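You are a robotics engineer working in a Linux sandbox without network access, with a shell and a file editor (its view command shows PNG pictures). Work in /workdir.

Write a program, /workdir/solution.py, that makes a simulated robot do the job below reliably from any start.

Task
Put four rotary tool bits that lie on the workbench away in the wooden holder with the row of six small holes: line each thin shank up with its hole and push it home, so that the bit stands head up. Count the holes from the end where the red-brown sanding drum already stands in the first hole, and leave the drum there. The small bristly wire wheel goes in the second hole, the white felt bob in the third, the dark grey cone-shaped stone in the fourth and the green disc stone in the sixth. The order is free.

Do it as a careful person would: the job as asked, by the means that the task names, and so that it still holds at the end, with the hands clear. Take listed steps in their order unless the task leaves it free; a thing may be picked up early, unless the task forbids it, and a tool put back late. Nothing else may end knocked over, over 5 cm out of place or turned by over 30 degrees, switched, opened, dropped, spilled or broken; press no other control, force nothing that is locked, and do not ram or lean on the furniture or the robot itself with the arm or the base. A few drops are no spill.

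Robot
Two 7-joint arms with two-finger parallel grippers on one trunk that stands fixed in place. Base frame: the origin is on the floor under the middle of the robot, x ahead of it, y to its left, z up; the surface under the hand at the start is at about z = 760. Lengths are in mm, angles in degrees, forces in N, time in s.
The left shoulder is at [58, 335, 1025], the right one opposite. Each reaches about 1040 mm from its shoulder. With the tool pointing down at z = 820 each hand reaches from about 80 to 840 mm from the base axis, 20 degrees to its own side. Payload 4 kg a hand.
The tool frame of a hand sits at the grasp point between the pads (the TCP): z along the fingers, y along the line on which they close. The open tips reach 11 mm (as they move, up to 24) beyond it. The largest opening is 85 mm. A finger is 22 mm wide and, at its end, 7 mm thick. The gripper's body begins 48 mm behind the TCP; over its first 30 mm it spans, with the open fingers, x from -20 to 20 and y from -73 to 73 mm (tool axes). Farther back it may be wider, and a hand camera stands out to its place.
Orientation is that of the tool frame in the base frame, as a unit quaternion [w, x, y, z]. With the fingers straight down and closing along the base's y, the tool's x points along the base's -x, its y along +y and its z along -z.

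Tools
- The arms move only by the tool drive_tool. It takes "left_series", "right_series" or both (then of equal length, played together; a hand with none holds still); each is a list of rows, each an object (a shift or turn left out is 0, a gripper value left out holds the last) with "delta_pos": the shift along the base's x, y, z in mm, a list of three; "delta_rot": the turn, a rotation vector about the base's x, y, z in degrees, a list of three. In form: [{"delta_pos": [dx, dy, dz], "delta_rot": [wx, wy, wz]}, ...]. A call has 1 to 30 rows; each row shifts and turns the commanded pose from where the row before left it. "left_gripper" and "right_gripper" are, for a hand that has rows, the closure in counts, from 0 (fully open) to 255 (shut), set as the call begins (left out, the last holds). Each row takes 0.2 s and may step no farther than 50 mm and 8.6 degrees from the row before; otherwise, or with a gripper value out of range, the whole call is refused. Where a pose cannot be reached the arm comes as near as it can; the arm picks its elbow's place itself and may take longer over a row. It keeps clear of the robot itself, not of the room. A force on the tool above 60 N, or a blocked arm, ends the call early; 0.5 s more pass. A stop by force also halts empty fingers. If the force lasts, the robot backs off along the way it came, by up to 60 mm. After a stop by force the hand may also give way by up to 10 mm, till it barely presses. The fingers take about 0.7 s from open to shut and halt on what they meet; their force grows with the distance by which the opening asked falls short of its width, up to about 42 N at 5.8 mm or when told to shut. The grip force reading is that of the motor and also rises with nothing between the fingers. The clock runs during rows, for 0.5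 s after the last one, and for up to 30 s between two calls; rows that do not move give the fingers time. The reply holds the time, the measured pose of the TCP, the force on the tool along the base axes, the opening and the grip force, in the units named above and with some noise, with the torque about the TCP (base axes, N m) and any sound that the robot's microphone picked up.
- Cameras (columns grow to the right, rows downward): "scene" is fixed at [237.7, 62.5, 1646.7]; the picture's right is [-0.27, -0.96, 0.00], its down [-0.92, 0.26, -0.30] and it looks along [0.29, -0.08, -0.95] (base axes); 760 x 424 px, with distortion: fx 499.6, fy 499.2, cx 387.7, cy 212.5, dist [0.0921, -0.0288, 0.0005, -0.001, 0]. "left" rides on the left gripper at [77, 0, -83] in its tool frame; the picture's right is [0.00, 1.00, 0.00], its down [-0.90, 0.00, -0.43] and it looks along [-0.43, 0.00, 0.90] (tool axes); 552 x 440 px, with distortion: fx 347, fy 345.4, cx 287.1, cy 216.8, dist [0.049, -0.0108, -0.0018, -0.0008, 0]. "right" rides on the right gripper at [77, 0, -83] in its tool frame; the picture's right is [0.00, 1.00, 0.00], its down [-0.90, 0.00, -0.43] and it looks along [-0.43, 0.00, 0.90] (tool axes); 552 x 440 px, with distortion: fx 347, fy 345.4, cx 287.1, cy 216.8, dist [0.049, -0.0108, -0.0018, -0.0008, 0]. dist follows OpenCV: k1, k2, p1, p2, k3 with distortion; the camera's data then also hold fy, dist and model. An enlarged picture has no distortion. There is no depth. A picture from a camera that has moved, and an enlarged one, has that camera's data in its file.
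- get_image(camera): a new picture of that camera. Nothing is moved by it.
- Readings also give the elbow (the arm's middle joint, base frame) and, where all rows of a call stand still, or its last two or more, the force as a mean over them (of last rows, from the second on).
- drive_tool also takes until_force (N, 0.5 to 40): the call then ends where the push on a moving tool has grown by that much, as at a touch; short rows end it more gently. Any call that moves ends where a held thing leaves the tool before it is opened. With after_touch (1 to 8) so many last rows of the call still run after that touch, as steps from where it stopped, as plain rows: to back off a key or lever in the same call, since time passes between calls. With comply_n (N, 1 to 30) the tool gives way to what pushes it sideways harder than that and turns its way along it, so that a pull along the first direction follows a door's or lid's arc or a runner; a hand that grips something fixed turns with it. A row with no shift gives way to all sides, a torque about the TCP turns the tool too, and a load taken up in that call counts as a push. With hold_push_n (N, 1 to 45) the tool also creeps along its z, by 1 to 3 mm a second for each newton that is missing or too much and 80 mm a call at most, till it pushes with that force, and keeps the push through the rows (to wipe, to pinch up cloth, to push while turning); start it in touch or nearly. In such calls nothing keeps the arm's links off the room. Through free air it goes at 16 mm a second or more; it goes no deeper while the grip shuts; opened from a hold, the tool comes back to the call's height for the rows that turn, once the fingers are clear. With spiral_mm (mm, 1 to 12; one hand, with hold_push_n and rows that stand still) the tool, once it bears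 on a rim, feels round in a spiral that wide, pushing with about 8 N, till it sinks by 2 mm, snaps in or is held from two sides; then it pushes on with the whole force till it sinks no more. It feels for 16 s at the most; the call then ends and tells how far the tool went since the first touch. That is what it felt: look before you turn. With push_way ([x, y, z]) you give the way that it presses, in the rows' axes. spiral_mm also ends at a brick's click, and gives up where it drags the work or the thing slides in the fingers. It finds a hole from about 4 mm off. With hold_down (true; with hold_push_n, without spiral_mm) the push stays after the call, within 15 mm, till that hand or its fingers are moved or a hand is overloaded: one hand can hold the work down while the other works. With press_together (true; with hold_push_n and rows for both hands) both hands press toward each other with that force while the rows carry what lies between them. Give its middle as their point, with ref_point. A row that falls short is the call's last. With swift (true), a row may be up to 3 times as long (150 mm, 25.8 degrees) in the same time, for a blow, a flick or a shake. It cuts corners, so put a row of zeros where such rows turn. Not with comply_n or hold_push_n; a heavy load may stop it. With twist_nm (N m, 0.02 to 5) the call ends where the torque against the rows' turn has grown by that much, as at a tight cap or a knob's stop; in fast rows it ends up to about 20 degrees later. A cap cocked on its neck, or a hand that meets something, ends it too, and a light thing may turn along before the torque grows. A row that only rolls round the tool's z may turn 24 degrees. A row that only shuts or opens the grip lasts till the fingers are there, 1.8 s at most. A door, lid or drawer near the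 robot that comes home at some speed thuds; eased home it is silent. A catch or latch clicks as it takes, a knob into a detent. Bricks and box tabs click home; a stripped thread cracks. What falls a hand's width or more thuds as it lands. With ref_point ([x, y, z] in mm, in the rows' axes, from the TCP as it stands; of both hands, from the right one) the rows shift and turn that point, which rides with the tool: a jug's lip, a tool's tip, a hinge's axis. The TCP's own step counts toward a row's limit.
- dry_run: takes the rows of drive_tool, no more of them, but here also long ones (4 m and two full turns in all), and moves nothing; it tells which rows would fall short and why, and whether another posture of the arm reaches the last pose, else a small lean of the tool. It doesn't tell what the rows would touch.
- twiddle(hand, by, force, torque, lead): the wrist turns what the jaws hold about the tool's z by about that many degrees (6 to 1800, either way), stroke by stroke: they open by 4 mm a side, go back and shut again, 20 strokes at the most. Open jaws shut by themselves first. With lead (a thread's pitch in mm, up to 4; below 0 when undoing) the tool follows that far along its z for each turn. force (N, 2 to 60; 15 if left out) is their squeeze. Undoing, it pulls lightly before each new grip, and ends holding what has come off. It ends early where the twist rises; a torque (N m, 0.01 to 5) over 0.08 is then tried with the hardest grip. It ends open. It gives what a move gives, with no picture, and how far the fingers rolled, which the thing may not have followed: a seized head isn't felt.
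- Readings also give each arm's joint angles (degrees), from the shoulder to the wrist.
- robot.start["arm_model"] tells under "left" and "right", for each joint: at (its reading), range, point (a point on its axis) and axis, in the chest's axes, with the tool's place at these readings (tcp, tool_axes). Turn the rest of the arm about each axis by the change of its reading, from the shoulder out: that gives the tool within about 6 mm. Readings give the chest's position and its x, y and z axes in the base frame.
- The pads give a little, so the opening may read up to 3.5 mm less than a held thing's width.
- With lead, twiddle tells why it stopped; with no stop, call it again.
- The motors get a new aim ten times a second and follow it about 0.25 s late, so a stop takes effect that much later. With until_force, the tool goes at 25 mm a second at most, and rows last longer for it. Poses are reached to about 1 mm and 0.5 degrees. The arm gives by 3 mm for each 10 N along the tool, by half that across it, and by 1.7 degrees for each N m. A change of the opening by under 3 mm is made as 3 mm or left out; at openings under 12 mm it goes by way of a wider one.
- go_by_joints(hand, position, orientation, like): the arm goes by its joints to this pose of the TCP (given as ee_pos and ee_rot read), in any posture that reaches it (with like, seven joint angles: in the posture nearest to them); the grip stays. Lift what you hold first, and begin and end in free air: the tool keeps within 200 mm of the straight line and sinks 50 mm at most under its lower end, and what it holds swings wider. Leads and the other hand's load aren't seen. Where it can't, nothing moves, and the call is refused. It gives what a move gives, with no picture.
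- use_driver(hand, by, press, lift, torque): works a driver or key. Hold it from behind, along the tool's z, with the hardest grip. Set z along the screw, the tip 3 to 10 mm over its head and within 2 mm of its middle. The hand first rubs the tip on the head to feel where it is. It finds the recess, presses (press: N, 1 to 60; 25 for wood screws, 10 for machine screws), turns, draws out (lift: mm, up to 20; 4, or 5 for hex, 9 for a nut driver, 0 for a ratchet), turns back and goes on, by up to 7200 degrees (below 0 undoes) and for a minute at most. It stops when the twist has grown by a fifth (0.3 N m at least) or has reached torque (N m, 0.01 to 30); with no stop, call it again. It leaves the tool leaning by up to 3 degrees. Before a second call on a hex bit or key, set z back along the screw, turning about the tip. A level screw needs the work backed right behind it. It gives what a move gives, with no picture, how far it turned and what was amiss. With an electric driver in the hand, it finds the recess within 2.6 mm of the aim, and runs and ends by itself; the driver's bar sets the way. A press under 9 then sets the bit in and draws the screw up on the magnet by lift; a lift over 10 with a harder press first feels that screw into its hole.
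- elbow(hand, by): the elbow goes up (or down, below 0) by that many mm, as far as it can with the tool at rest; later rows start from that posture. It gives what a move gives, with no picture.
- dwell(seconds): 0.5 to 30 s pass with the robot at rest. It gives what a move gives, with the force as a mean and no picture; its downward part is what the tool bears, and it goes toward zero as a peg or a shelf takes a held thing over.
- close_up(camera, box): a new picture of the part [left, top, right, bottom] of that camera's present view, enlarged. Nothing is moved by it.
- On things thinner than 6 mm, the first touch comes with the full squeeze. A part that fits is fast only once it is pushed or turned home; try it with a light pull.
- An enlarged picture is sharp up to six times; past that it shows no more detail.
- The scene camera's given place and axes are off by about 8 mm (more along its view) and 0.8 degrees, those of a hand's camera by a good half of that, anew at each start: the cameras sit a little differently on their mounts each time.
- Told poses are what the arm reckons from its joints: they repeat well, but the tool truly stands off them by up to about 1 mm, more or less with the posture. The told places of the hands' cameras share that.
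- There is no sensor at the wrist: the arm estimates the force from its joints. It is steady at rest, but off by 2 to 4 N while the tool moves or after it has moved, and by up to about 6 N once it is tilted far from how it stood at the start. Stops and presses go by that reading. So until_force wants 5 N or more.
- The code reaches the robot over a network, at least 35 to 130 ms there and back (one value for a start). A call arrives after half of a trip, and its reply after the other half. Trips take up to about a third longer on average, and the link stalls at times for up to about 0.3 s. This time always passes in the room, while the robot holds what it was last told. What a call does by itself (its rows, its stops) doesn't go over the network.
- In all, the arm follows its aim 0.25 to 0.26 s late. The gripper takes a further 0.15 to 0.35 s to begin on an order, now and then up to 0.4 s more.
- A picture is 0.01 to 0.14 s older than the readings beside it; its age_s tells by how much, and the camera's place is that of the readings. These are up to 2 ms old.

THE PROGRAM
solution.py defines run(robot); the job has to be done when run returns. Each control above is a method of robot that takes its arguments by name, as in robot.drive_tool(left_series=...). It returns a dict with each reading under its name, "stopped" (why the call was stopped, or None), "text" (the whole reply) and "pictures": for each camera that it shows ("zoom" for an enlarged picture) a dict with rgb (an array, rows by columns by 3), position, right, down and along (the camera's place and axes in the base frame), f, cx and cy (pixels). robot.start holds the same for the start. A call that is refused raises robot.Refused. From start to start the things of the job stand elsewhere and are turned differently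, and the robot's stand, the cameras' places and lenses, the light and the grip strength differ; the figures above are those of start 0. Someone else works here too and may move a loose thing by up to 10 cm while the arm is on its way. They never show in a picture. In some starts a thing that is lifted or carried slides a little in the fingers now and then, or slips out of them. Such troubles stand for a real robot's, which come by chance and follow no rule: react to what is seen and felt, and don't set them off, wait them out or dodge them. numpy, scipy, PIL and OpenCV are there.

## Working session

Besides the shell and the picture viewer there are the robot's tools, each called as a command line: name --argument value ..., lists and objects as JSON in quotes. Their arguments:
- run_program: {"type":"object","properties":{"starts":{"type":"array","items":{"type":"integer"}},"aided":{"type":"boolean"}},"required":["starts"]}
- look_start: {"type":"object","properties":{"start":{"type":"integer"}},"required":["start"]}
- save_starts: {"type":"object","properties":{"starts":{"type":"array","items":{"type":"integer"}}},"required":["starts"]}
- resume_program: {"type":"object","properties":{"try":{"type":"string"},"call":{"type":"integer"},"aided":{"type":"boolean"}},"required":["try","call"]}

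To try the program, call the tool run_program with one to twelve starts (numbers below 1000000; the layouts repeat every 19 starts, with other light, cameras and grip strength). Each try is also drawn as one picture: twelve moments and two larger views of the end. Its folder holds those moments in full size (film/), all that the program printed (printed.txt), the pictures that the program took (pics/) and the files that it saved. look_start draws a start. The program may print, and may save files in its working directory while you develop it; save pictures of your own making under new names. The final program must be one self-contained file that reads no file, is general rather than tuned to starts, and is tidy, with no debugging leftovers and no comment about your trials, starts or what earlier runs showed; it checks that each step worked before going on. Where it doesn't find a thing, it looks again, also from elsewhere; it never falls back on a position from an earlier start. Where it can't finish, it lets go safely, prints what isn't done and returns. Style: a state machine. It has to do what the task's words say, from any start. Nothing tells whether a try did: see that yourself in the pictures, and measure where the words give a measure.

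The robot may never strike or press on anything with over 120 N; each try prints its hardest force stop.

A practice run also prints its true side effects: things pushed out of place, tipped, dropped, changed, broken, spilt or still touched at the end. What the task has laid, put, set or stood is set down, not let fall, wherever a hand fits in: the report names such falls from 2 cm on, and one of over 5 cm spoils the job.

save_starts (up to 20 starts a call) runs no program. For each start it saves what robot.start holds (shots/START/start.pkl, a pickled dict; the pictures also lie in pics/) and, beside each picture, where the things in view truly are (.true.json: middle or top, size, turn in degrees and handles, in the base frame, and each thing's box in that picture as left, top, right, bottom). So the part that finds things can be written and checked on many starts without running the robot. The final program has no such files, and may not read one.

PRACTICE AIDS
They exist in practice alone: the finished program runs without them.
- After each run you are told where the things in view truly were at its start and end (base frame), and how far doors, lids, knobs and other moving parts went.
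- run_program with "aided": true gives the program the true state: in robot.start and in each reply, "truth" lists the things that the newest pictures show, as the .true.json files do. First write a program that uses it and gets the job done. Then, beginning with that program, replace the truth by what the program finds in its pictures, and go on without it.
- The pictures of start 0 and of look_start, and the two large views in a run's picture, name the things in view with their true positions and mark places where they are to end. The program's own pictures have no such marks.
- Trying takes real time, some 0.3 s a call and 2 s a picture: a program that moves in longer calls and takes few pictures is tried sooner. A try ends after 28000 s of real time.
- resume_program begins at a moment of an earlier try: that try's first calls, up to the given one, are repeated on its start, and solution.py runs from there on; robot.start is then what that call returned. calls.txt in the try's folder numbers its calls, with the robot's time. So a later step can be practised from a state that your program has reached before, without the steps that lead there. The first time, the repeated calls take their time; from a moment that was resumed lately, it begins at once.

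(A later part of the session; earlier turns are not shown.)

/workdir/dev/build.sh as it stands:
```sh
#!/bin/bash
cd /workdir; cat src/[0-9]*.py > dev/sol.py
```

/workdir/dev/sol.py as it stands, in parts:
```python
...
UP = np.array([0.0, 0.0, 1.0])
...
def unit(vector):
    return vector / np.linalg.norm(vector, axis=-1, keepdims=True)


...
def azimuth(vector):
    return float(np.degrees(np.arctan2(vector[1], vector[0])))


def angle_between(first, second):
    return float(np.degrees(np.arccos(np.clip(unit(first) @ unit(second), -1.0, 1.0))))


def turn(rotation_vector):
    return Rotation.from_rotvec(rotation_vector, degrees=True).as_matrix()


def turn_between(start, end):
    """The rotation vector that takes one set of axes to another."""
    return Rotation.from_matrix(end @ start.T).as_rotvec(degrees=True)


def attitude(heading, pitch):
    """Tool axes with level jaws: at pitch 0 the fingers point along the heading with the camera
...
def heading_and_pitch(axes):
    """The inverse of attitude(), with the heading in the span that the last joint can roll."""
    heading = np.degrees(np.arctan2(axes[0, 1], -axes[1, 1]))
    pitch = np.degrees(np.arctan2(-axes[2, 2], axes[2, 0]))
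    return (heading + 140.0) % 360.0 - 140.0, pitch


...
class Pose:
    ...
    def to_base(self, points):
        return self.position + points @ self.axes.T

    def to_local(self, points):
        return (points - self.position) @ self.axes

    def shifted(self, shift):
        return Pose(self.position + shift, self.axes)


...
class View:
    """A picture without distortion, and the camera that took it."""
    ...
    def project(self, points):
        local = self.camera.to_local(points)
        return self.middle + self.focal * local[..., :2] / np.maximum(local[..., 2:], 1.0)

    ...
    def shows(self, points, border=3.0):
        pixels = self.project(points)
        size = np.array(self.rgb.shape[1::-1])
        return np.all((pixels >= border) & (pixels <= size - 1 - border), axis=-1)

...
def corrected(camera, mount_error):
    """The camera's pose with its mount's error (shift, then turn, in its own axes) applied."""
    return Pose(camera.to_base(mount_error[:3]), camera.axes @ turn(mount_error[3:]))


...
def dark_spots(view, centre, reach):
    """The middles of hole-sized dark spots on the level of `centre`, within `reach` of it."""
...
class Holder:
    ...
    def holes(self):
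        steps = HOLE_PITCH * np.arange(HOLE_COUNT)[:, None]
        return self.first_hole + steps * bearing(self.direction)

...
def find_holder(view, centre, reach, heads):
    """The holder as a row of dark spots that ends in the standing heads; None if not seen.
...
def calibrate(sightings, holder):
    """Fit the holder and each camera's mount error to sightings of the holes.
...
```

```bash
cd /workdir; cat > src/5_arm.py <<'E'

# ---------------------------------------------------------------------------- the arms

class Setback(Exception):
    """A step did not work; the job goes on from a safe state."""


class Link:
    """The robot, with its latest readings."""

    def __init__(self, robot):
        self.robot = robot
        self.readings = dict(robot.start)

    def call(self, control, **arguments):
        try:
            reply = getattr(self.robot, control)(**arguments)
        except self.robot.Refused as refusal:
            raise Setback(f"{control} was refused: {refusal}") from refusal
        self.readings.update(reply)
        return reply


class Kinematics:
    """An arm's joints, for judging poses and choosing postures."""

    def __init__(self, start, side):
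        model = start["arm_model"][side]
        chest = Pose(np.array(start["chest position"]), np.array(start["chest axes"]).T)
        self.zero = np.array(model["at"])
        self.limits = np.array(model["range"])
        self.points = chest.to_base(np.array(model["point"]))
        self.axes = unit(np.array(model["axis"]) @ chest.axes.T)
        self.tool = Pose(chest.to_base(np.array(model["tcp"])), chest.axes @ np.array(model["tool_axes"]).T)
        self.shoulder, elbow, wrist = self.points[[1, 3, 5]]
        self.upper_arm = np.linalg.norm(elbow - self.shoulder)
        self.forearm = np.linalg.norm(wrist - elbow)
        self.hand = np.linalg.norm(self.tool.position - wrist)

    def forward(self, angles):
        """The tool's pose, and a point on each joint's axis with that axis."""
        link, points, axes = Pose(np.zeros(3), np.eye(3)), [], []
        for point, axis, change in zip(self.points, self.axes, angles - self.zero):
            points.append(link.to_base(point))
            axes.append(link.axes @ axis)
            turned = link.axes @ turn(axis * change)
            link = Pose(points[-1] - turned @ point, turned)
        return Pose(link.to_base(self.tool.position), link.axes @ self.tool.axes), np.array(points), np.array(axes)

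    def wrist(self, pose):
        return pose.position - self.hand * pose.axes[:, 2]

    def ease(self, pose):
        """By how many degrees elbow and wrist stay off their limits, with the elbow up."""
        span = self.wrist(pose) - self.shoulder
        distance = np.linalg.norm(span)
        along = (distance ** 2 + self.upper_arm ** 2 - self.forearm ** 2) / (2 * distance)
        if abs(along) >= self.upper_arm:
            return -90.0
        upwards = unit(UP - unit(span) * unit(span)[2])
        upper_arm = along * unit(span) + np.sqrt(self.upper_arm ** 2 - along ** 2) * upwards
        elbow_bend = angle_between(upper_arm, span - upper_arm)
        wrist_bend = angle_between(span - upper_arm, pose.axes[:, 2])
        return min(elbow_bend - 20.0, self.limits[3, 1] - elbow_bend, self.limits[5, 1] - wrist_bend)

    def posture(self, pose):
        """Joint angles for the pose with the elbow up and the wrist not flipped, or None."""
        best, best_room = None, 0.0
        for wrist_bend in (60.0, -30.0):
            for roll in (-110.0, 0.0, 110.0):
                swing = azimuth(self.wrist(pose) - self.shoulder) * self.axes[0, 2]
                angles = self.solve(pose, np.array([swing, 40.0, 0.0, 85.0, 0.0, wrist_bend, roll]))
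                if angles is not None and abs(angles[4]) < 110.0:
                    room = np.minimum(angles - self.limits[:, 0], self.limits[:, 1] - angles).min()
                    if room > best_room:
                        best, best_room = angles, room
        return best

    def solve(self, pose, angles):
        for _ in range(50):
            tool, points, axes = self.forward(angles)
            error = np.concatenate([(pose.position - tool.position) / self.hand,
                                    np.radians(turn_between(tool.axes, pose.axes))])
            if np.linalg.norm(error) < 3e-3:
                return angles
            jacobian = np.vstack([np.cross(axes, tool.position - points).T / self.hand, axes.T])
            step = np.degrees(jacobian.T @ np.linalg.solve(jacobian @ jacobian.T + 1e-3 * np.eye(6), error))
            angles = np.clip(angles + step * min(1.0, 20.0 / np.abs(step).max()), *self.limits.T)
        return None


class Arm:
    """One arm with its gripper and its camera."""

    FULL_OPENING = 85.0
    ROW_LIMIT = 30
    ROW_TURN = 8.0
    MAX_ZOOM = 6.0

    def __init__(self, link, side):
        self.link, self.side = link, side
        self.outward = 1.0 if side == "left" else -1.0
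        self.kinematics = Kinematics(link.robot.start, side)
        self.aim = self.pose
        self.mount_error = np.zeros(6)
        self.plain = link.robot.start["pictures"][side]
        camera = View(self.plain, self.mount_error).told
        self.mount = Pose(self.pose.to_local(camera.position), self.pose.axes.T @ camera.axes)

    def reading(self, name):
        return self.link.readings[f"{self.side}_{name}"]

    @property
    def pose(self):
        axes = Rotation.from_quat(np.roll(self.reading("ee_rot"), -1)).as_matrix()
        return Pose(np.array(self.reading("ee_pos"), float), axes)

    @property
    def opening(self):
        return self.reading("finger_gap")

    def is_at(self, pose, shift=4.0, angle=2.0):
        return (np.linalg.norm(self.pose.position - pose.position) < shift
                and np.linalg.norm(turn_between(self.pose.axes, pose.axes)) < angle)

    def rows(self, path):
        return [{"delta_pos": (end.position - start.position).tolist(),
                 "delta_rot": turn_between(start.axes, end.axes).tolist()}
                for start, end in zip([self.aim] + path, path)]

    def drive(self, path, **options):
        """Follow the poses, one to a row.  Returns False if the arm was stopped on the way."""
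        for first in range(0, len(path), self.ROW_LIMIT):
            part = path[first:first + self.ROW_LIMIT]
            reply = self.link.call("drive_tool", **{f"{self.side}_series": self.rows(part)}, **options)
            if reply["stopped"] or not self.is_at(part[-1], 8.0, 4.0):
                self.aim = self.pose
                return False
            self.aim = part[-1]
        return True

    def line(self, goal, step):
        shift, rotation = goal.position - self.aim.position, turn_between(self.aim.axes, goal.axes)
        count = int(max(np.linalg.norm(shift) / step, np.linalg.norm(rotation) / self.ROW_TURN)) + 1
        return [Pose(self.aim.position + shift * part, turn(rotation * part) @ self.aim.axes)
                for part in np.arange(1, count + 1) / count]

    def move(self, goal, step=25.0):
        """Go straight to the goal through free air and come to rest."""
        if not self.drive(self.line(goal, step) + [goal]):
            raise Setback(f"the {self.side} arm did not get to its goal")

    def feel(self, goal, force, step=2.0):
        """Go slowly towards the goal.  Returns True if something was touched on the way."""
        return not self.drive(self.line(goal, step), until_force=force)

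    def arc(self, goal):
        """A path on which the tool changes its heading only while it points well down."""
        heading, pitch = heading_and_pitch(self.aim.axes)
        new_heading, new_pitch = heading_and_pitch(goal.axes)
        corners = [(heading, pitch), (new_heading, new_pitch)]
        if abs(new_heading - heading) > 70.0:
            corners[1:1] = [(heading, np.clip(pitch, 70.0, 100.0)), (new_heading, np.clip(new_pitch, 70.0, 100.0))]
        corners = np.array(corners)
        progress = np.append(0.0, np.cumsum(np.linalg.norm(np.diff(corners, axis=0), axis=1) + 1e-3))
        first_rest = turn_between(attitude(heading, pitch), self.aim.axes)
        last_rest = turn_between(attitude(new_heading, new_pitch), goal.axes)
        shift = goal.position - self.aim.position
        angle = progress[-1] + np.linalg.norm(first_rest) + np.linalg.norm(last_rest)
        count = int(max(np.linalg.norm(shift) / 40.0, angle / self.ROW_TURN)) + 1
        path = []
        for part in np.arange(1, count + 1) / count:
            axes = attitude(*(np.interp(part * progress[-1], progress, column) for column in corners.T))
            rest = first_rest * (1 - part) + last_rest * part
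            path.append(Pose(self.aim.position + shift * part, turn(rest) @ axes))
        return path + [goal]

    def can_follow(self, path):
        thinned = path[::-1][::len(path) // self.ROW_LIMIT + 1][::-1]
        reply = self.link.call("dry_run", **{f"{self.side}_series": self.rows(thinned)})
        return "fall short" not in reply["text"]

    def travel(self, goal, floor):
        """Go to the goal with the TCP no lower than `floor` between the two ends."""
        over_goal = goal.shifted(UP * max(0.0, floor - goal.position[2]))
        self.rise_to(floor)
        path = self.arc(over_goal)
        if not (self.can_follow(path) and self.drive(path)):
            self.swing(goal.shifted(UP * max(0.0, floor + 70.0 - goal.position[2])), floor + 70.0)
        if not self.is_at(goal):
            self.move(goal)

    def rise_to(self, height):
        if self.aim.position[2] < height - 2.0:
            self.drive(self.line(self.aim.shifted(UP * (height - self.aim.position[2])), 25.0))

    def swing(self, goal, floor):
        """Go to the goal by the joints, into a posture that leaves them room."""
        self.rise_to(floor)
        arguments = {"hand": self.side, "position": goal.position.tolist(),
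                     "orientation": np.roll(Rotation.from_matrix(goal.axes).as_quat(), 1).tolist()}
        posture = self.kinematics.posture(goal)
        if posture is not None:
            arguments["like"] = posture.tolist()
        self.link.call("go_by_joints", **arguments)
        self.aim = goal if self.is_at(goal) else self.pose
        if self.aim is not goal:
            raise Setback(f"the {self.side} arm did not get to its goal")

    def set_opening(self, width):
        counts = int(round(255 * (1 - np.clip(width / self.FULL_OPENING, 0.0, 1.0))))
        self.drive([self.aim], **{f"{self.side}_gripper": counts})

    def vantage(self, target, heading, pitch, distance, slant=0.0):
        """The pose from which the camera sees the target `slant` degrees below the picture's middle."""
        axes = attitude(heading, pitch)
        camera = corrected(self.mount, self.mount_error)
        sight = np.array([0.0, np.sin(np.radians(slant)), np.cos(np.radians(slant))])
        return Pose(target - axes @ camera.to_base(distance * sight), axes)

    def look(self, target=None, span=None):
        """A new picture: the whole view, or enlarged to `span` mm around the target."""
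        size = np.array(self.plain["rgb"].shape[1::-1], float)
        middle, half = size / 2, size / 2
        if target is not None:
            local = corrected(self.mount, self.mount_error).to_local(self.pose.to_local(target))
            scale = self.plain["f"] / max(local[2], 30.0)
            half = size / 2 * np.clip(span * scale / size[1], 1 / self.MAX_ZOOM, 1.0)
            middle = np.clip([self.plain["cx"], self.plain["cy"]] + scale * local[:2], half, size - half)
        box = [int(round(edge)) for edge in np.concatenate([middle - half, middle + half])]
        reply = self.link.call("close_up", camera=self.side, box=box)
        return View(reply["pictures"]["zoom"], self.mount_error)

E
dev/build.sh
cat > solution.py <<'E'
import sys,pickle,time; sys.path.insert(0,'/workdir/dev')
from sol import *
np.set_printoptions(precision=2,suppress=True,linewidth=200)
def run(robot):
    link=Link(robot); arms={s:Arm(link,s) for s in ('left','right')}
    data={'survey':[],'close':[],'zoom':[],'cal':[]}
    def park(a): a.travel(Pose(np.array([430,a.outward*430,1010.]),attitude(-a.outward*20,75)),900)
    T={t['name']:t for t in robot.start['truth']}
    def note():
        for t in link.readings.get('truth',[]): T[t['name']]=t
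    def raw(a): return link.readings['pictures']['zoom']
    holder=None
    for side,(x,y) in [('left',(470,220)),('right',(500,-100))]:
        a=arms[side]
        if side=='right': park(arms['left'])
        a.travel(a.vantage(np.array([x,y,760.]),0,65,390),900)
        v=a.look(); note(); data['survey'].append((side,raw(a),dict(T)))
        h=find_holder(v,np.array([x,y,782.]),330,{0:25.}); holder=holder or h
        print('survey',side,h)
        for n in T:
            if n in('wire brush wheel','felt polishing bob','cone grinding stone','disc grinding stone','engraving burr') and v.shows(np.array(T[n]['centre']),20):
                a.look(np.array(T[n]['centre']),70); data['zoom'].append((side,n,raw(a),T[n]))
    sight=[]
    for side in ('right','left'):
        a=arms[side]; o=a.outward; tgt=holder.holes[1:].mean(axis=0)
        for H,e in [(-o*70,45),(0,65),(0,100),(90,85),(180-o*45,115)]:
            P=a.vantage(tgt,H,e,230); ease=a.kinematics.ease(P)
            if ease<10: print('skip',side,H,e,ease); continue
            a.travel(P,880)
            v=a.look(tgt,150); data['cal'].append((side,raw(a)))
            sp=dark_spots(v,tgt,90); n=0
            for i in range(1,6):
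                d=np.linalg.norm(sp-holder.holes[i],axis=1)
                if len(d) and d.min()<15: sight.append((side,v,i,v.project(sp[d.argmin()]))); n+=1
            if n<5 or len(sp)>6: print(side,H,e,len(sp),n)
        park(a)
    holder,err,miss=calibrate(sight,holder); note()
    print(holder.first_hole-T['sanding drum']['centre']+[0,0,4],'%.2f'%holder.direction,err,'%.2f'%miss)
    for s in err: arms[s].mount_error=err[s]
    data['err']=err; data['holder']=(holder.first_hole,holder.direction)
    for n in ('wire brush wheel','felt polishing bob','cone grinding stone','disc grinding stone'):
        P=np.array(T[n]['centre']); side='left' if n.startswith('wire') else 'right'; a=arms[side]; vs=[]
        H=azimuth(P-a.kinematics.shoulder)
        for e in (48,82):
            a.travel(a.vantage(P,H,e,210),870); a.look(P,85); note(); vs.append(raw(a))
        data['close'].append((side,n,vs,T[n]))
        if side=='left': park(a)
    pickle.dump(data,open('data.pkl','wb'))
E
```

```text
(no output)
```

run_program --starts '[1,4,13]' --aided true

```text
start 1: the program crashed; ended at 71 s after 47 calls; force stops 0; side effects: none; picture: runs/010_start1/film.png
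truly, at the start (base frame, mm): wire brush wheel middle [513.0, 194.0, 779.0], turned -141.0 degrees; bit holder second hole top [590.0, 48.0, 765.0], turned -90.0 degrees; felt polishing bob middle [470.0, 20.0, 766.0], turned 0.0 degrees; bit holder third hole top [590.0, 16.0, 765.0], turned -90.0 degrees; cone grinding stone middle [505.0, -100.0, 765.0], turned -90.0 degrees; bit holder fourth hole top [590.0, -16.0, 765.0], turned -90.0 degrees; disc grinding stone middle [548.0, -220.0, 766.0], turned -90.0 degrees; bit holder sixth hole top [590.0, -80.0, 765.0], turned -90.0 degrees; sanding drum middle [590.0, 80.0, 786.0], turned -90.0 degrees; wood scrap middle [655.0, -320.0, 769.0], turned -70.0 degrees; bit holder middle [590.0, 0.0, 771.0], turned -90.0 degrees; depth guide thumb screw middle [789.0, -202.0, 819.0], turned to 0.0 degrees (shut 0.0, open 180.0); engraving burr middle [479.0, -500.0, 762.0], turned -90.0 degrees; shaft lock button middle [782.0, -174.0, 806.0], slid to -0.0 (shut 0.0, open 3.0); rotary tool cord middle [726.0, 347.0, 767.0]; rotary tool power switch middle [762.0, -94.0, 815.0], slid to 0.0 (shut 0.0, open 13.0)
truly, at the end (base frame, mm): wire brush wheel middle [513.0, 194.0, 779.0], turned -141.0 degrees; bit holder second hole top [590.0, 48.0, 765.0], turned -90.0 degrees; felt polishing bob middle [470.0, 20.0, 766.0], turned 0.0 degrees; bit holder third hole top [590.0, 16.0, 765.0], turned -90.0 degrees; cone grinding stone middle [505.0, -100.0, 765.0], turned -90.0 degrees; bit holder fourth hole top [590.0, -16.0, 765.0], turned -90.0 degrees; disc grinding stone middle [548.0, -220.0, 766.0], turned -90.0 degrees; bit holder sixth hole top [590.0, -80.0, 765.0], turned -90.0 degrees; sanding drum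 middle [590.0, 80.0, 786.0], turned -90.0 degrees; engraving burr middle [479.0, -500.0, 762.0], turned -90.0 degrees; drill bit middle [521.0, -510.0, 761.0], turned -90.0 degrees; bit holder middle [590.0, 0.0, 771.0], turned -90.0 degrees; pencil middle [430.0, -600.0, 764.0], turned -90.0 degrees; rotary tool cord middle [726.0, 347.0, 767.0]; pine offcut middle [660.0, -460.0, 769.0], turned -87.0 degrees; wood scrap middle [655.0, -320.0, 769.0], turned -70.0 degrees
truly, parts that move: depth guide thumb screw turns from 0 (shut) to 180 (open) degrees: 0 at the start, 0 to 0 on the way, 0 at the end; shaft lock button slides from 0 (shut) to 3 (open) mm: -0 at the start, -0 to -0 on the way, -0 at the end; rotary tool power switch slides from 0 (shut) to 13 (open) mm: 0 at the start, 0 to 0 on the way, 0 at the end; rotary tool speed dial turns from 0 (shut) to 180 (open) degrees: 120 at the start, 120 to 120 on the way, 120 at the end; g clamp screw bar turns from 0 (shut) to -200 (open) degrees: 0 at the start, 0 to 0 on the way, 0 at the end
survey left None
survey right Holder(first_hole=array([592.63,  79.54, 782.  ]), direction=-90.00095399067816)
right 0 65 7 5
skip right 0 100 -7.258784626743889
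right 90 85 7 5
right 225.0 115 7 5
skip left 0 100 -90.0
left 90 85 7 5
[ 0.88 -0.31 -0.04] -89.94 {'left': array([-2.27, -2.51, -3.16, -0.12, -0.03, -0.21]), 'right': array([ 1.07,  3.24, -5.19,  0.04, -0.09, -0.06])} 0.57
Traceback (most recent call last):
  File "solution.py", line 45, in run
    a.travel(a.vantage(P,H,e,210),870); a.look(P,85); note(); vs.append(raw(a))
    ~~~~~~~~^^^^^^^^^^^^^^^^^^^^^^^^^^
  File "/workdir/dev/sol.py", line 447, in travel
    self.move(goal)
    ~~~~~~~~~^^^^^^
  File "/workdir/dev/sol.py", line 407, in move
    raise Setback(f"the {self.side} arm did not get to its goal")
sol.Setback: the left arm did not get to its goal

start 4: the program crashed; ended at 72 s after 48 calls; force stops 0; side effects: none; picture: runs/010_start4/film.png
truly, at the start (base frame, mm): wire brush wheel middle [377.0, -22.0, 779.0], turned -75.0 degrees; bit holder second hole top [590.0, 48.0, 765.0], turned -90.0 degrees; felt polishing bob middle [470.0, 20.0, 766.0], turned 0.0 degrees; bit holder third hole top [590.0, 16.0, 765.0], turned -90.0 degrees; cone grinding stone middle [505.0, -100.0, 765.0], turned -90.0 degrees; bit holder fourth hole top [590.0, -16.0, 765.0], turned -90.0 degrees; disc grinding stone middle [548.0, -220.0, 766.0], turned -90.0 degrees; bit holder sixth hole top [590.0, -80.0, 765.0], turned -90.0 degrees; sanding drum middle [590.0, 80.0, 786.0], turned -90.0 degrees; bit holder middle [590.0, 0.0, 771.0], turned -90.0 degrees; rotary tool speed dial middle [754.0, -61.0, 816.0], turned to 120.0 degrees (shut 0.0, open 180.0); wood scrap middle [655.0, -320.0, 769.0], turned -70.0 degrees; rotary tool cord middle [726.0, 347.0, 767.0]; engraving burr middle [479.0, -500.0, 762.0], turned -90.0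 degrees; rotary tool power switch middle [762.0, -94.0, 815.0], slid to 0.0 (shut 0.0, open 13.0); drill bit middle [521.0, -510.0, 761.0], turned -90.0 degrees
truly, at the end (base frame, mm): wire brush wheel middle [377.0, -22.0, 779.0], turned -75.0 degrees; bit holder second hole top [590.0, 48.0, 765.0], turned -90.0 degrees; felt polishing bob middle [470.0, 20.0, 766.0], turned 0.0 degrees; bit holder third hole top [590.0, 16.0, 765.0], turned -90.0 degrees; cone grinding stone middle [505.0, -100.0, 765.0], turned -90.0 degrees; bit holder fourth hole top [590.0, -16.0, 765.0], turned -90.0 degrees; disc grinding stone middle [548.0, -220.0, 766.0], turned -90.0 degrees; bit holder sixth hole top [590.0, -80.0, 765.0], turned -90.0 degrees; engraving burr middle [479.0, -500.0, 762.0], turned -90.0 degrees; sanding drum middle [590.0, 80.0, 786.0], turned -90.0 degrees; drill bit middle [521.0, -510.0, 761.0], turned -90.0 degrees; bit holder middle [590.0, 0.0, 771.0], turned -90.0 degrees; pencil middle [430.0, -600.0, 764.0], turned -90.0 degrees; pine offcut middle [660.0, -460.0, 769.0], turned -87.0 degrees; wood scrap middle [655.0, -320.0, 769.0], turned -70.0 degrees; g clamp screw bar middle [643.0, -634.0, 771.0], turned to 0.0 degrees (shut 0.0, open -200.0)
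truly, parts that move: rotary tool speed dial turns from 0 (shut) to 180 (open) degrees: 120 at the start, 120 to 120 on the way, 120 at the end; rotary tool power switch slides from 0 (shut) to 13 (open) mm: 0 at the start, 0 to 0 on the way, 0 at the end; depth guide thumb screw turns from 0 (shut) to 180 (open) degrees: 0 at the start, 0 to 0 on the way, 0 at the end; shaft lock button slides from 0 (shut) to 3 (open) mm: -0 at the start, -0 to -0 on the way, -0 at the end; g clamp screw bar turns from 0 (shut) to -200 (open) degrees: 0 at the start, 0 to 0 on the way, 0 at the end; g clamp pad slides from -39 (shut) to 39 (open) mm: 0 at the start, 0 to 0 on the way, 0 at the end
survey left None
survey right Holder(first_hole=array([588.46,  77.22, 782.  ]), direction=-89.8029464898533)
skip right 0 100 -1.7395099338394253
right 90 85 7 5
left -70.0 45 7 5
skip left 0 100 -90.0
left 90 85 6 4
[-0.25 -1.34 -0.12] -89.93 {'left': array([-1.46,  2.63,  1.03, -0.28, -0.19, -0.27]), 'right': array([ 1.19,  3.9 , -7.92,  0.27, -0.07,  0.15])} 0.42
Traceback (most recent call last):
  File "solution.py", line 45, in run
    a.travel(a.vantage(P,H,e,210),870); a.look(P,85); note(); vs.append(raw(a))
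    ~~~~~~~~^^^^^^^^^^^^^^^^^^^^^^^^^^
  File "/workdir/dev/sol.py", line 447, in travel
    self.move(goal)
    ~~~~~~~~~^^^^^^
  File "/workdir/dev/sol.py", line 407, in move
    raise Setback(f"the {self.side} arm did not get to its goal")
sol.Setback: the left arm did not get to its goal

start 13: the program crashed; ended at 63 s after 47 calls; force stops 0; side effects: none; picture: runs/010_start13/film.png
truly, at the start (base frame, mm): wire brush wheel middle [436.0, 123.0, 779.0], turned -33.0 degrees; bit holder second hole top [590.0, 98.0, 765.0], turned -90.0 degrees; felt polishing bob middle [470.0, 70.0, 766.0], turned 0.0 degrees; bit holder third hole top [590.0, 66.0, 765.0], turned -90.0 degrees; cone grinding stone middle [505.0, -50.0, 765.0], turned -90.0 degrees; bit holder fourth hole top [590.0, 34.0, 765.0], turned -90.0 degrees; disc grinding stone middle [548.0, -170.0, 766.0], turned -90.0 degrees; bit holder sixth hole top [590.0, -30.0, 765.0], turned -90.0 degrees; wood scrap middle [655.0, -270.0, 769.0], turned -70.0 degrees; depth guide thumb screw middle [789.0, -152.0, 819.0], turned to 0.0 degrees (shut 0.0, open 180.0); bit holder middle [590.0, 50.0, 771.0], turned -90.0 degrees; shaft lock button middle [782.0, -124.0, 806.0], slid to -0.0 (shut 0.0, open 3.0); rotary tool power switch middle [762.0, -44.0, 815.0], slid to 0.0 (shut 0.0, open 13.0); sanding drum middle [590.0, 130.0, 786.0], turned -90.0 degrees; rotary tool speed dial middle [754.0, -11.0, 816.0], turned to 120.0 degrees (shut 0.0, open 180.0); depth guide middle [789.0, -150.0, 789.0], turned -166.0 degrees
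truly, at the end (base frame, mm): wire brush wheel middle [436.0, 123.0, 779.0], turned -33.0 degrees; bit holder second hole top [590.0, 98.0, 765.0], turned -90.0 degrees; felt polishing bob middle [470.0, 70.0, 766.0], turned 0.0 degrees; bit holder third hole top [590.0, 66.0, 765.0], turned -90.0 degrees; cone grinding stone middle [505.0, -50.0, 765.0], turned -90.0 degrees; bit holder fourth hole top [590.0, 34.0, 765.0], turned -90.0 degrees; disc grinding stone middle [548.0, -170.0, 766.0], turned -90.0 degrees; bit holder sixth hole top [590.0, -30.0, 765.0], turned -90.0 degrees; engraving burr middle [479.0, -450.0, 762.0], turned -90.0 degrees; drill bit middle [521.0, -460.0, 761.0], turned -90.0 degrees; pencil middle [430.0, -550.0, 764.0], turned -90.0 degrees; pine offcut middle [660.0, -410.0, 769.0], turned -87.0 degrees; g clamp screw bar middle [643.0, -584.0, 771.0], turned to 0.0 degrees (shut 0.0, open -200.0); wood scrap middle [655.0, -270.0, 769.0], turned -70.0 degrees; rotary tool cord middle [726.0, 397.0, 767.0]; sanding drum middle [590.0, 130.0, 786.0], turned -90.0 degrees
truly, parts that move: depth guide thumb screw turns from 0 (shut) to 180 (open) degrees: 0 at the start, 0 to 0 on the way, 0 at the end; shaft lock button slides from 0 (shut) to 3 (open) mm: -0 at the start, -0 to -0 on the way, -0 at the end; rotary tool power switch slides from 0 (shut) to 13 (open) mm: 0 at the start, 0 to 0 on the way, 0 at the end; rotary tool speed dial turns from 0 (shut) to 180 (open) degrees: 120 at the start, 120 to 120 on the way, 120 at the end; depth guide bell slides from 0 (shut) to 12 (open) mm: -0 at the start, -0 to -0 on the way, -0 at the end; g clamp screw bar turns from 0 (shut) to -200 (open) degrees: 0 at the start, 0 to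 0 on the way, 0 at the end
survey left Holder(first_hole=array([591.42, 123.45, 782.  ]), direction=-89.81526037313452)
survey right Holder(first_hole=array([587.93, 130.47, 782.  ]), direction=-89.92854618474956)
skip right 0 100 -90.0
right 90 85 7 5
left -70.0 45 5 4
skip left 0 100 1.044385803572876
left 90 85 6 4
[ 0.88 -0.17  0.55] -90.05 {'left': array([-1.25, -0.75,  5.72,  0.2 , -0.14,  0.12]), 'right': array([ 0.77, -0.72, -8.21,  0.06,  0.31,  0.14])} 0.45
Traceback (most recent call last):
  File "/workdir/dev/sol.py", line 273, in call
    reply = getattr(self.robot, control)(**arguments)
Refused: it found no way there; nothing moved

The above exception was the direct cause of the following exception:

Traceback (most recent call last):
  File "solution.py", line 45, in run
    a.travel(a.vantage(P,H,e,210),870); a.look(P,85); note(); vs.append(raw(a))
    ~~~~~~~~^^^^^^^^^^^^^^^^^^^^^^^^^^
  File "/workdir/dev/sol.py", line 445, in travel
    self.swing(goal.shifted(UP * max(0.0, floor + 70.0 - goal.position[2])), floor + 70.0)
    ~~~~~~~~~~^^^^^^^^^^^^^^^^^^^^^^^^^^^^^^^^^^^^^^^^^^^^^^^^^^^^^^^^^^^^^^^^^^^^^^^^^^^^
  File "/workdir/dev/sol.py", line 461, in swing
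    self.link.call("go_by_joints", **arguments)
    ~~~~~~~~~~~~~~^^^^^^^^^^^^^^^^^^^^^^^^^^^^^
  File "/workdir/dev/sol.py", line 275, in call
    raise Setback(f"{control} was refused: {refusal}") from refusal
sol.Setback: go_by_joints was refused: it found no way there; nothing moved
```

```bash
cd /workdir && ls -R src dev | head -50 && cat src/1_base.py && cat src/2_view.py
```

```text
dev:
__pycache__
build.sh
kin.py
lib.py
mont.py
offl.py
sol.py

dev/__pycache__:
lib.cpython-313.pyc
sol.cpython-313.pyc

src:
1_base.py
2_view.py
5_arm.py
"""Put four rotary tool bits away in their wooden holder.

The hand cameras find the holder and are calibrated on its holes.  Each bit is then taken by
its head, turned upright and held over its hole, where the other hand looks at shank and hole
from two sides.  The bit is lined up, pushed home, let go and looked at again.

Lengths are in mm, angles in degrees, forces in N; places are in the base frame.
"""
from dataclasses import dataclass

import cv2
import numpy as np
from scipy import ndimage, optimize
from scipy.spatial.transform import Rotation

UP = np.array([0.0, 0.0, 1.0])
BENCH_Z = 760.0

HOLDER_SIZE = np.array([210.0, 50.0, 22.0])
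HOLE_COUNT = 6
HOLE_PITCH = 32.0
HOLE_DEPTH = 17.0
SHANK_RADIUS = 1.6


# ---------------------------------------------------------------------------- geometry

def unit(vector):
    return vector / np.linalg.norm(vector, axis=-1, keepdims=True)


def bearing(degrees):
    """The level unit vector at this angle from the base's x."""
    angle = np.radians(degrees)
    return np.stack([np.cos(angle), np.sin(angle), np.zeros_like(angle)], axis=-1)


def azimuth(vector):
    return float(np.degrees(np.arctan2(vector[1], vector[0])))


def angle_between(first, second):
    return float(np.degrees(np.arccos(np.clip(unit(first) @ unit(second), -1.0, 1.0))))


def turn(rotation_vector):
    return Rotation.from_rotvec(rotation_vector, degrees=True).as_matrix()


def turn_between(start, end):
    """The rotation vector that takes one set of axes to another."""
    return Rotation.from_matrix(end @ start.T).as_rotvec(degrees=True)


def attitude(heading, pitch):
    """Tool axes with level jaws: at pitch 0 the fingers point along the heading with the camera
    on top, at 90 they point down, and beyond that back against the heading."""
    cos, sin = np.cos(np.radians(pitch)), np.sin(np.radians(pitch))
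    z = cos * bearing(heading) - sin * UP
    x = sin * bearing(heading) + cos * UP
    return np.column_stack([x, np.cross(z, x), z])


def heading_and_pitch(axes):
    """The inverse of attitude(), with the heading in the span that the last joint can roll."""
    heading = np.degrees(np.arctan2(axes[0, 1], -axes[1, 1]))
    pitch = np.degrees(np.arctan2(-axes[2, 2], axes[2, 0]))
    return (heading + 140.0) % 360.0 - 140.0, pitch


@dataclass
class Pose:
    position: np.ndarray
    axes: np.ndarray

    def to_base(self, points):
        return self.position + points @ self.axes.T

    def to_local(self, points):
        return (points - self.position) @ self.axes

    def shifted(self, shift):
        return Pose(self.position + shift, self.axes)


# ---------------------------------------------------------------------------- pictures

class View:
    """A picture without distortion, and the camera that took it."""

    def __init__(self, picture, mount_error):
        told = np.column_stack([picture["right"], picture["down"], picture["along"]])
        self.told = Pose(np.array(picture["position"], float), told)
        self.camera = corrected(self.told, mount_error)
        self.focal = float(picture["f"])
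        self.middle = np.array([picture["cx"], picture["cy"]], float)
        self.rgb = np.asarray(picture["rgb"], np.float32)
        self.log = np.log(cv2.GaussianBlur(self.rgb, (0, 0), 0.8) + 8.0)

    def project(self, points):
        local = self.camera.to_local(points)
        return self.middle + self.focal * local[..., :2] / np.maximum(local[..., 2:], 1.0)

    def ray(self, pixel):
        local = np.append((np.asarray(pixel) - self.middle) / self.focal, 1.0)
        return unit(self.camera.axes @ local)

    def on_level(self, pixel, height):
        ray = self.ray(pixel)
        return self.camera.position + ray * (height - self.camera.position[2]) / ray[2]

    def scale(self, point):
        """Pixels to the mm at this point."""
        return self.focal / self.camera.to_local(point)[2]

    def shows(self, points, border=3.0):
        pixels = self.project(points)
        size = np.array(self.rgb.shape[1::-1])
        return np.all((pixels >= border) & (pixels <= size - 1 - border), axis=-1)

    def sample(self, image, points):
        """An image of this view's size, read off where the points appear."""
        pixels = self.project(points).astype(np.float32)
        flat = pixels.reshape(-1, 2)
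        padded = np.pad(flat, ((0, -len(flat) % 1024), (0, 0))).reshape(-1, 1024, 2)
        values = cv2.remap(image, padded, None, cv2.INTER_LINEAR, borderMode=cv2.BORDER_REPLICATE)
        values = values.reshape((-1,) + image.shape[2:])[:len(flat)]
        return values.reshape(pixels.shape[:-1] + image.shape[2:])


def corrected(camera, mount_error):
    """The camera's pose with its mount's error (shift, then turn, in its own axes) applied."""
    return Pose(camera.to_base(mount_error[:3]), camera.axes @ turn(mount_error[3:]))


def level_grid(centre, reach, step):
    ticks = np.arange(-reach, reach + step / 2, step)
    x, y = np.meshgrid(ticks, ticks, indexing="ij")
    return centre + np.stack([x, y, np.zeros_like(x)], axis=-1)


def dark_spots(view, centre, reach):
    """The middles of hole-sized dark spots on the level of `centre`, within `reach` of it."""
    step = max(0.25, reach / 400.0)
    grid = level_grid(centre, reach + 6.0, step)
    red = view.sample(view.log[..., 0].copy(), grid)
    smooth = cv2.GaussianBlur(red, (0, 0), 0.8 / step)
    offsets = np.round(bearing(np.arange(0, 360, 30))[:, :2] * 5.0 / step).astype(int)
    around = np.min([np.roll(smooth, offset, (0, 1)) for offset in offsets], axis=0)
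    contrast = around - smooth
    peaks = (contrast == ndimage.maximum_filter(contrast, int(8 / step))) & (contrast > 0.15)
    edge = int(6.0 / step)
    inner = np.zeros_like(peaks)
    inner[edge:-edge, edge:-edge] = True
    spots = []
    for i, j in np.argwhere(peaks & inner & view.shows(grid, 4.0 * view.scale(centre))):
        window = np.s_[i - edge + 1:i + edge, j - edge + 1:j + edge]
        darkness = (around[i, j] - red[window]) / contrast[i, j]
        weight = np.clip((darkness - 0.25) / 0.3, 0.0, 1.0)
        weight *= np.linalg.norm(grid[window] - grid[i, j], axis=-1) < 4.2
        if 7.0 < weight.sum() * step ** 2 < 40.0:
            spots.append(np.tensordot(weight, grid[window], 2) / weight.sum())
    return np.array(spots).reshape(-1, 3)


# ---------------------------------------------------------------------------- the holder

@dataclass
class Holder:
    first_hole: np.ndarray
    direction: float

    @property
    def holes(self):
        steps = HOLE_PITCH * np.arange(HOLE_COUNT)[:, None]
        return self.first_hole + steps * bearing(self.direction)

    @property
    def middle(self):
        return self.holes.mean(axis=0)

    @property
    def bench_z(self):
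        return self.first_hole[2] - HOLDER_SIZE[2]


def fit_holder(indices, spots):
    """The holder whose holes of these indices lie nearest to the spots."""
    steps = HOLE_PITCH * np.asarray(indices, float)
    direction = azimuth((steps - steps.mean()) @ (spots - spots.mean(axis=0)))
    return Holder(spots.mean(axis=0) - steps.mean() * bearing(direction), direction)


def find_holder(view, centre, reach, heads):
    """The holder as a row of dark spots that ends in the standing heads; None if not seen.

    `heads` maps the index of each filled hole to the height of its head over the holder.
    """
    spots = dark_spots(view, centre, reach)
    empty = np.array([i for i in range(HOLE_COUNT) if i not in heads])
    best, best_score = None, 0.0
    for first in spots:
        for last in spots:
            span = HOLE_PITCH * (empty[-1] - empty[0])
            if abs(np.linalg.norm(last - first) / span - 1.0) > 0.06:
                continue
            expected = first + np.outer((empty - empty[0]) / (empty[-1] - empty[0]), last - first)
            distances = np.linalg.norm(expected[:, None] - spots, axis=-1)
            if distances.min(axis=1).max() > 2.0:
                continue
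            holder = fit_holder(empty, spots[distances.argmin(axis=1)])
            marks = [head_contrast(view, holder, i, height) for i, height in heads.items()]
            if marks[0] > 0.25 and np.mean(marks) > max(best_score, 0.25):
                best, best_score = holder, np.mean(marks)
    return best


def head_contrast(view, holder, index, height):
    """How much the place of a standing head differs in colour from the holder's wood."""
    head = holder.holes[index] + height * UP + 4.5 * bearing(np.arange(0, 360, 20))
    if not view.shows(head).all():
        return 0.0
    sideways = bearing(holder.direction + 90.0)
    wood = np.concatenate([holder.holes + 14.0 * sideways, holder.holes - 14.0 * sideways])
    difference = view.sample(view.log, head) - np.median(view.sample(view.log, wood), axis=0)
    return float(np.minimum(np.abs(difference).max(axis=-1), 1.0).mean())


def calibrate(sightings, holder):
    """Fit the holder and each camera's mount error to sightings of the holes.

    A sighting is (side, view, hole index, pixel).  Returns the holder, the errors by side and
    the largest miss in mm.
    """
    sides = sorted({sighting[0] for sighting in sightings})

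    def unpack(values):
        errors = dict(zip(sides, values[4:].reshape(-1, 6)))
        return Holder(values[:3], values[3]), errors

    def misses(values):
        fitted, errors = unpack(values)
        holes, result = fitted.holes, []
        for side, view, index, pixel in sightings:
            local = corrected(view.told, errors[side]).to_local(holes[index])
            result.append(local[:2] - (pixel - view.middle) / view.focal * local[2])
        return np.ravel(result)

    def residuals(values):
        prior = values[4:].reshape(-1, 6) / np.repeat([4.0, 0.4], 3)
        return np.concatenate([misses(values) / 0.4, prior.ravel()])

    start = np.concatenate([holder.first_hole, [holder.direction], np.zeros(6 * len(sides))])
    values = optimize.least_squares(residuals, start).x
    return *unpack(values), float(np.abs(misses(values)).max())
```

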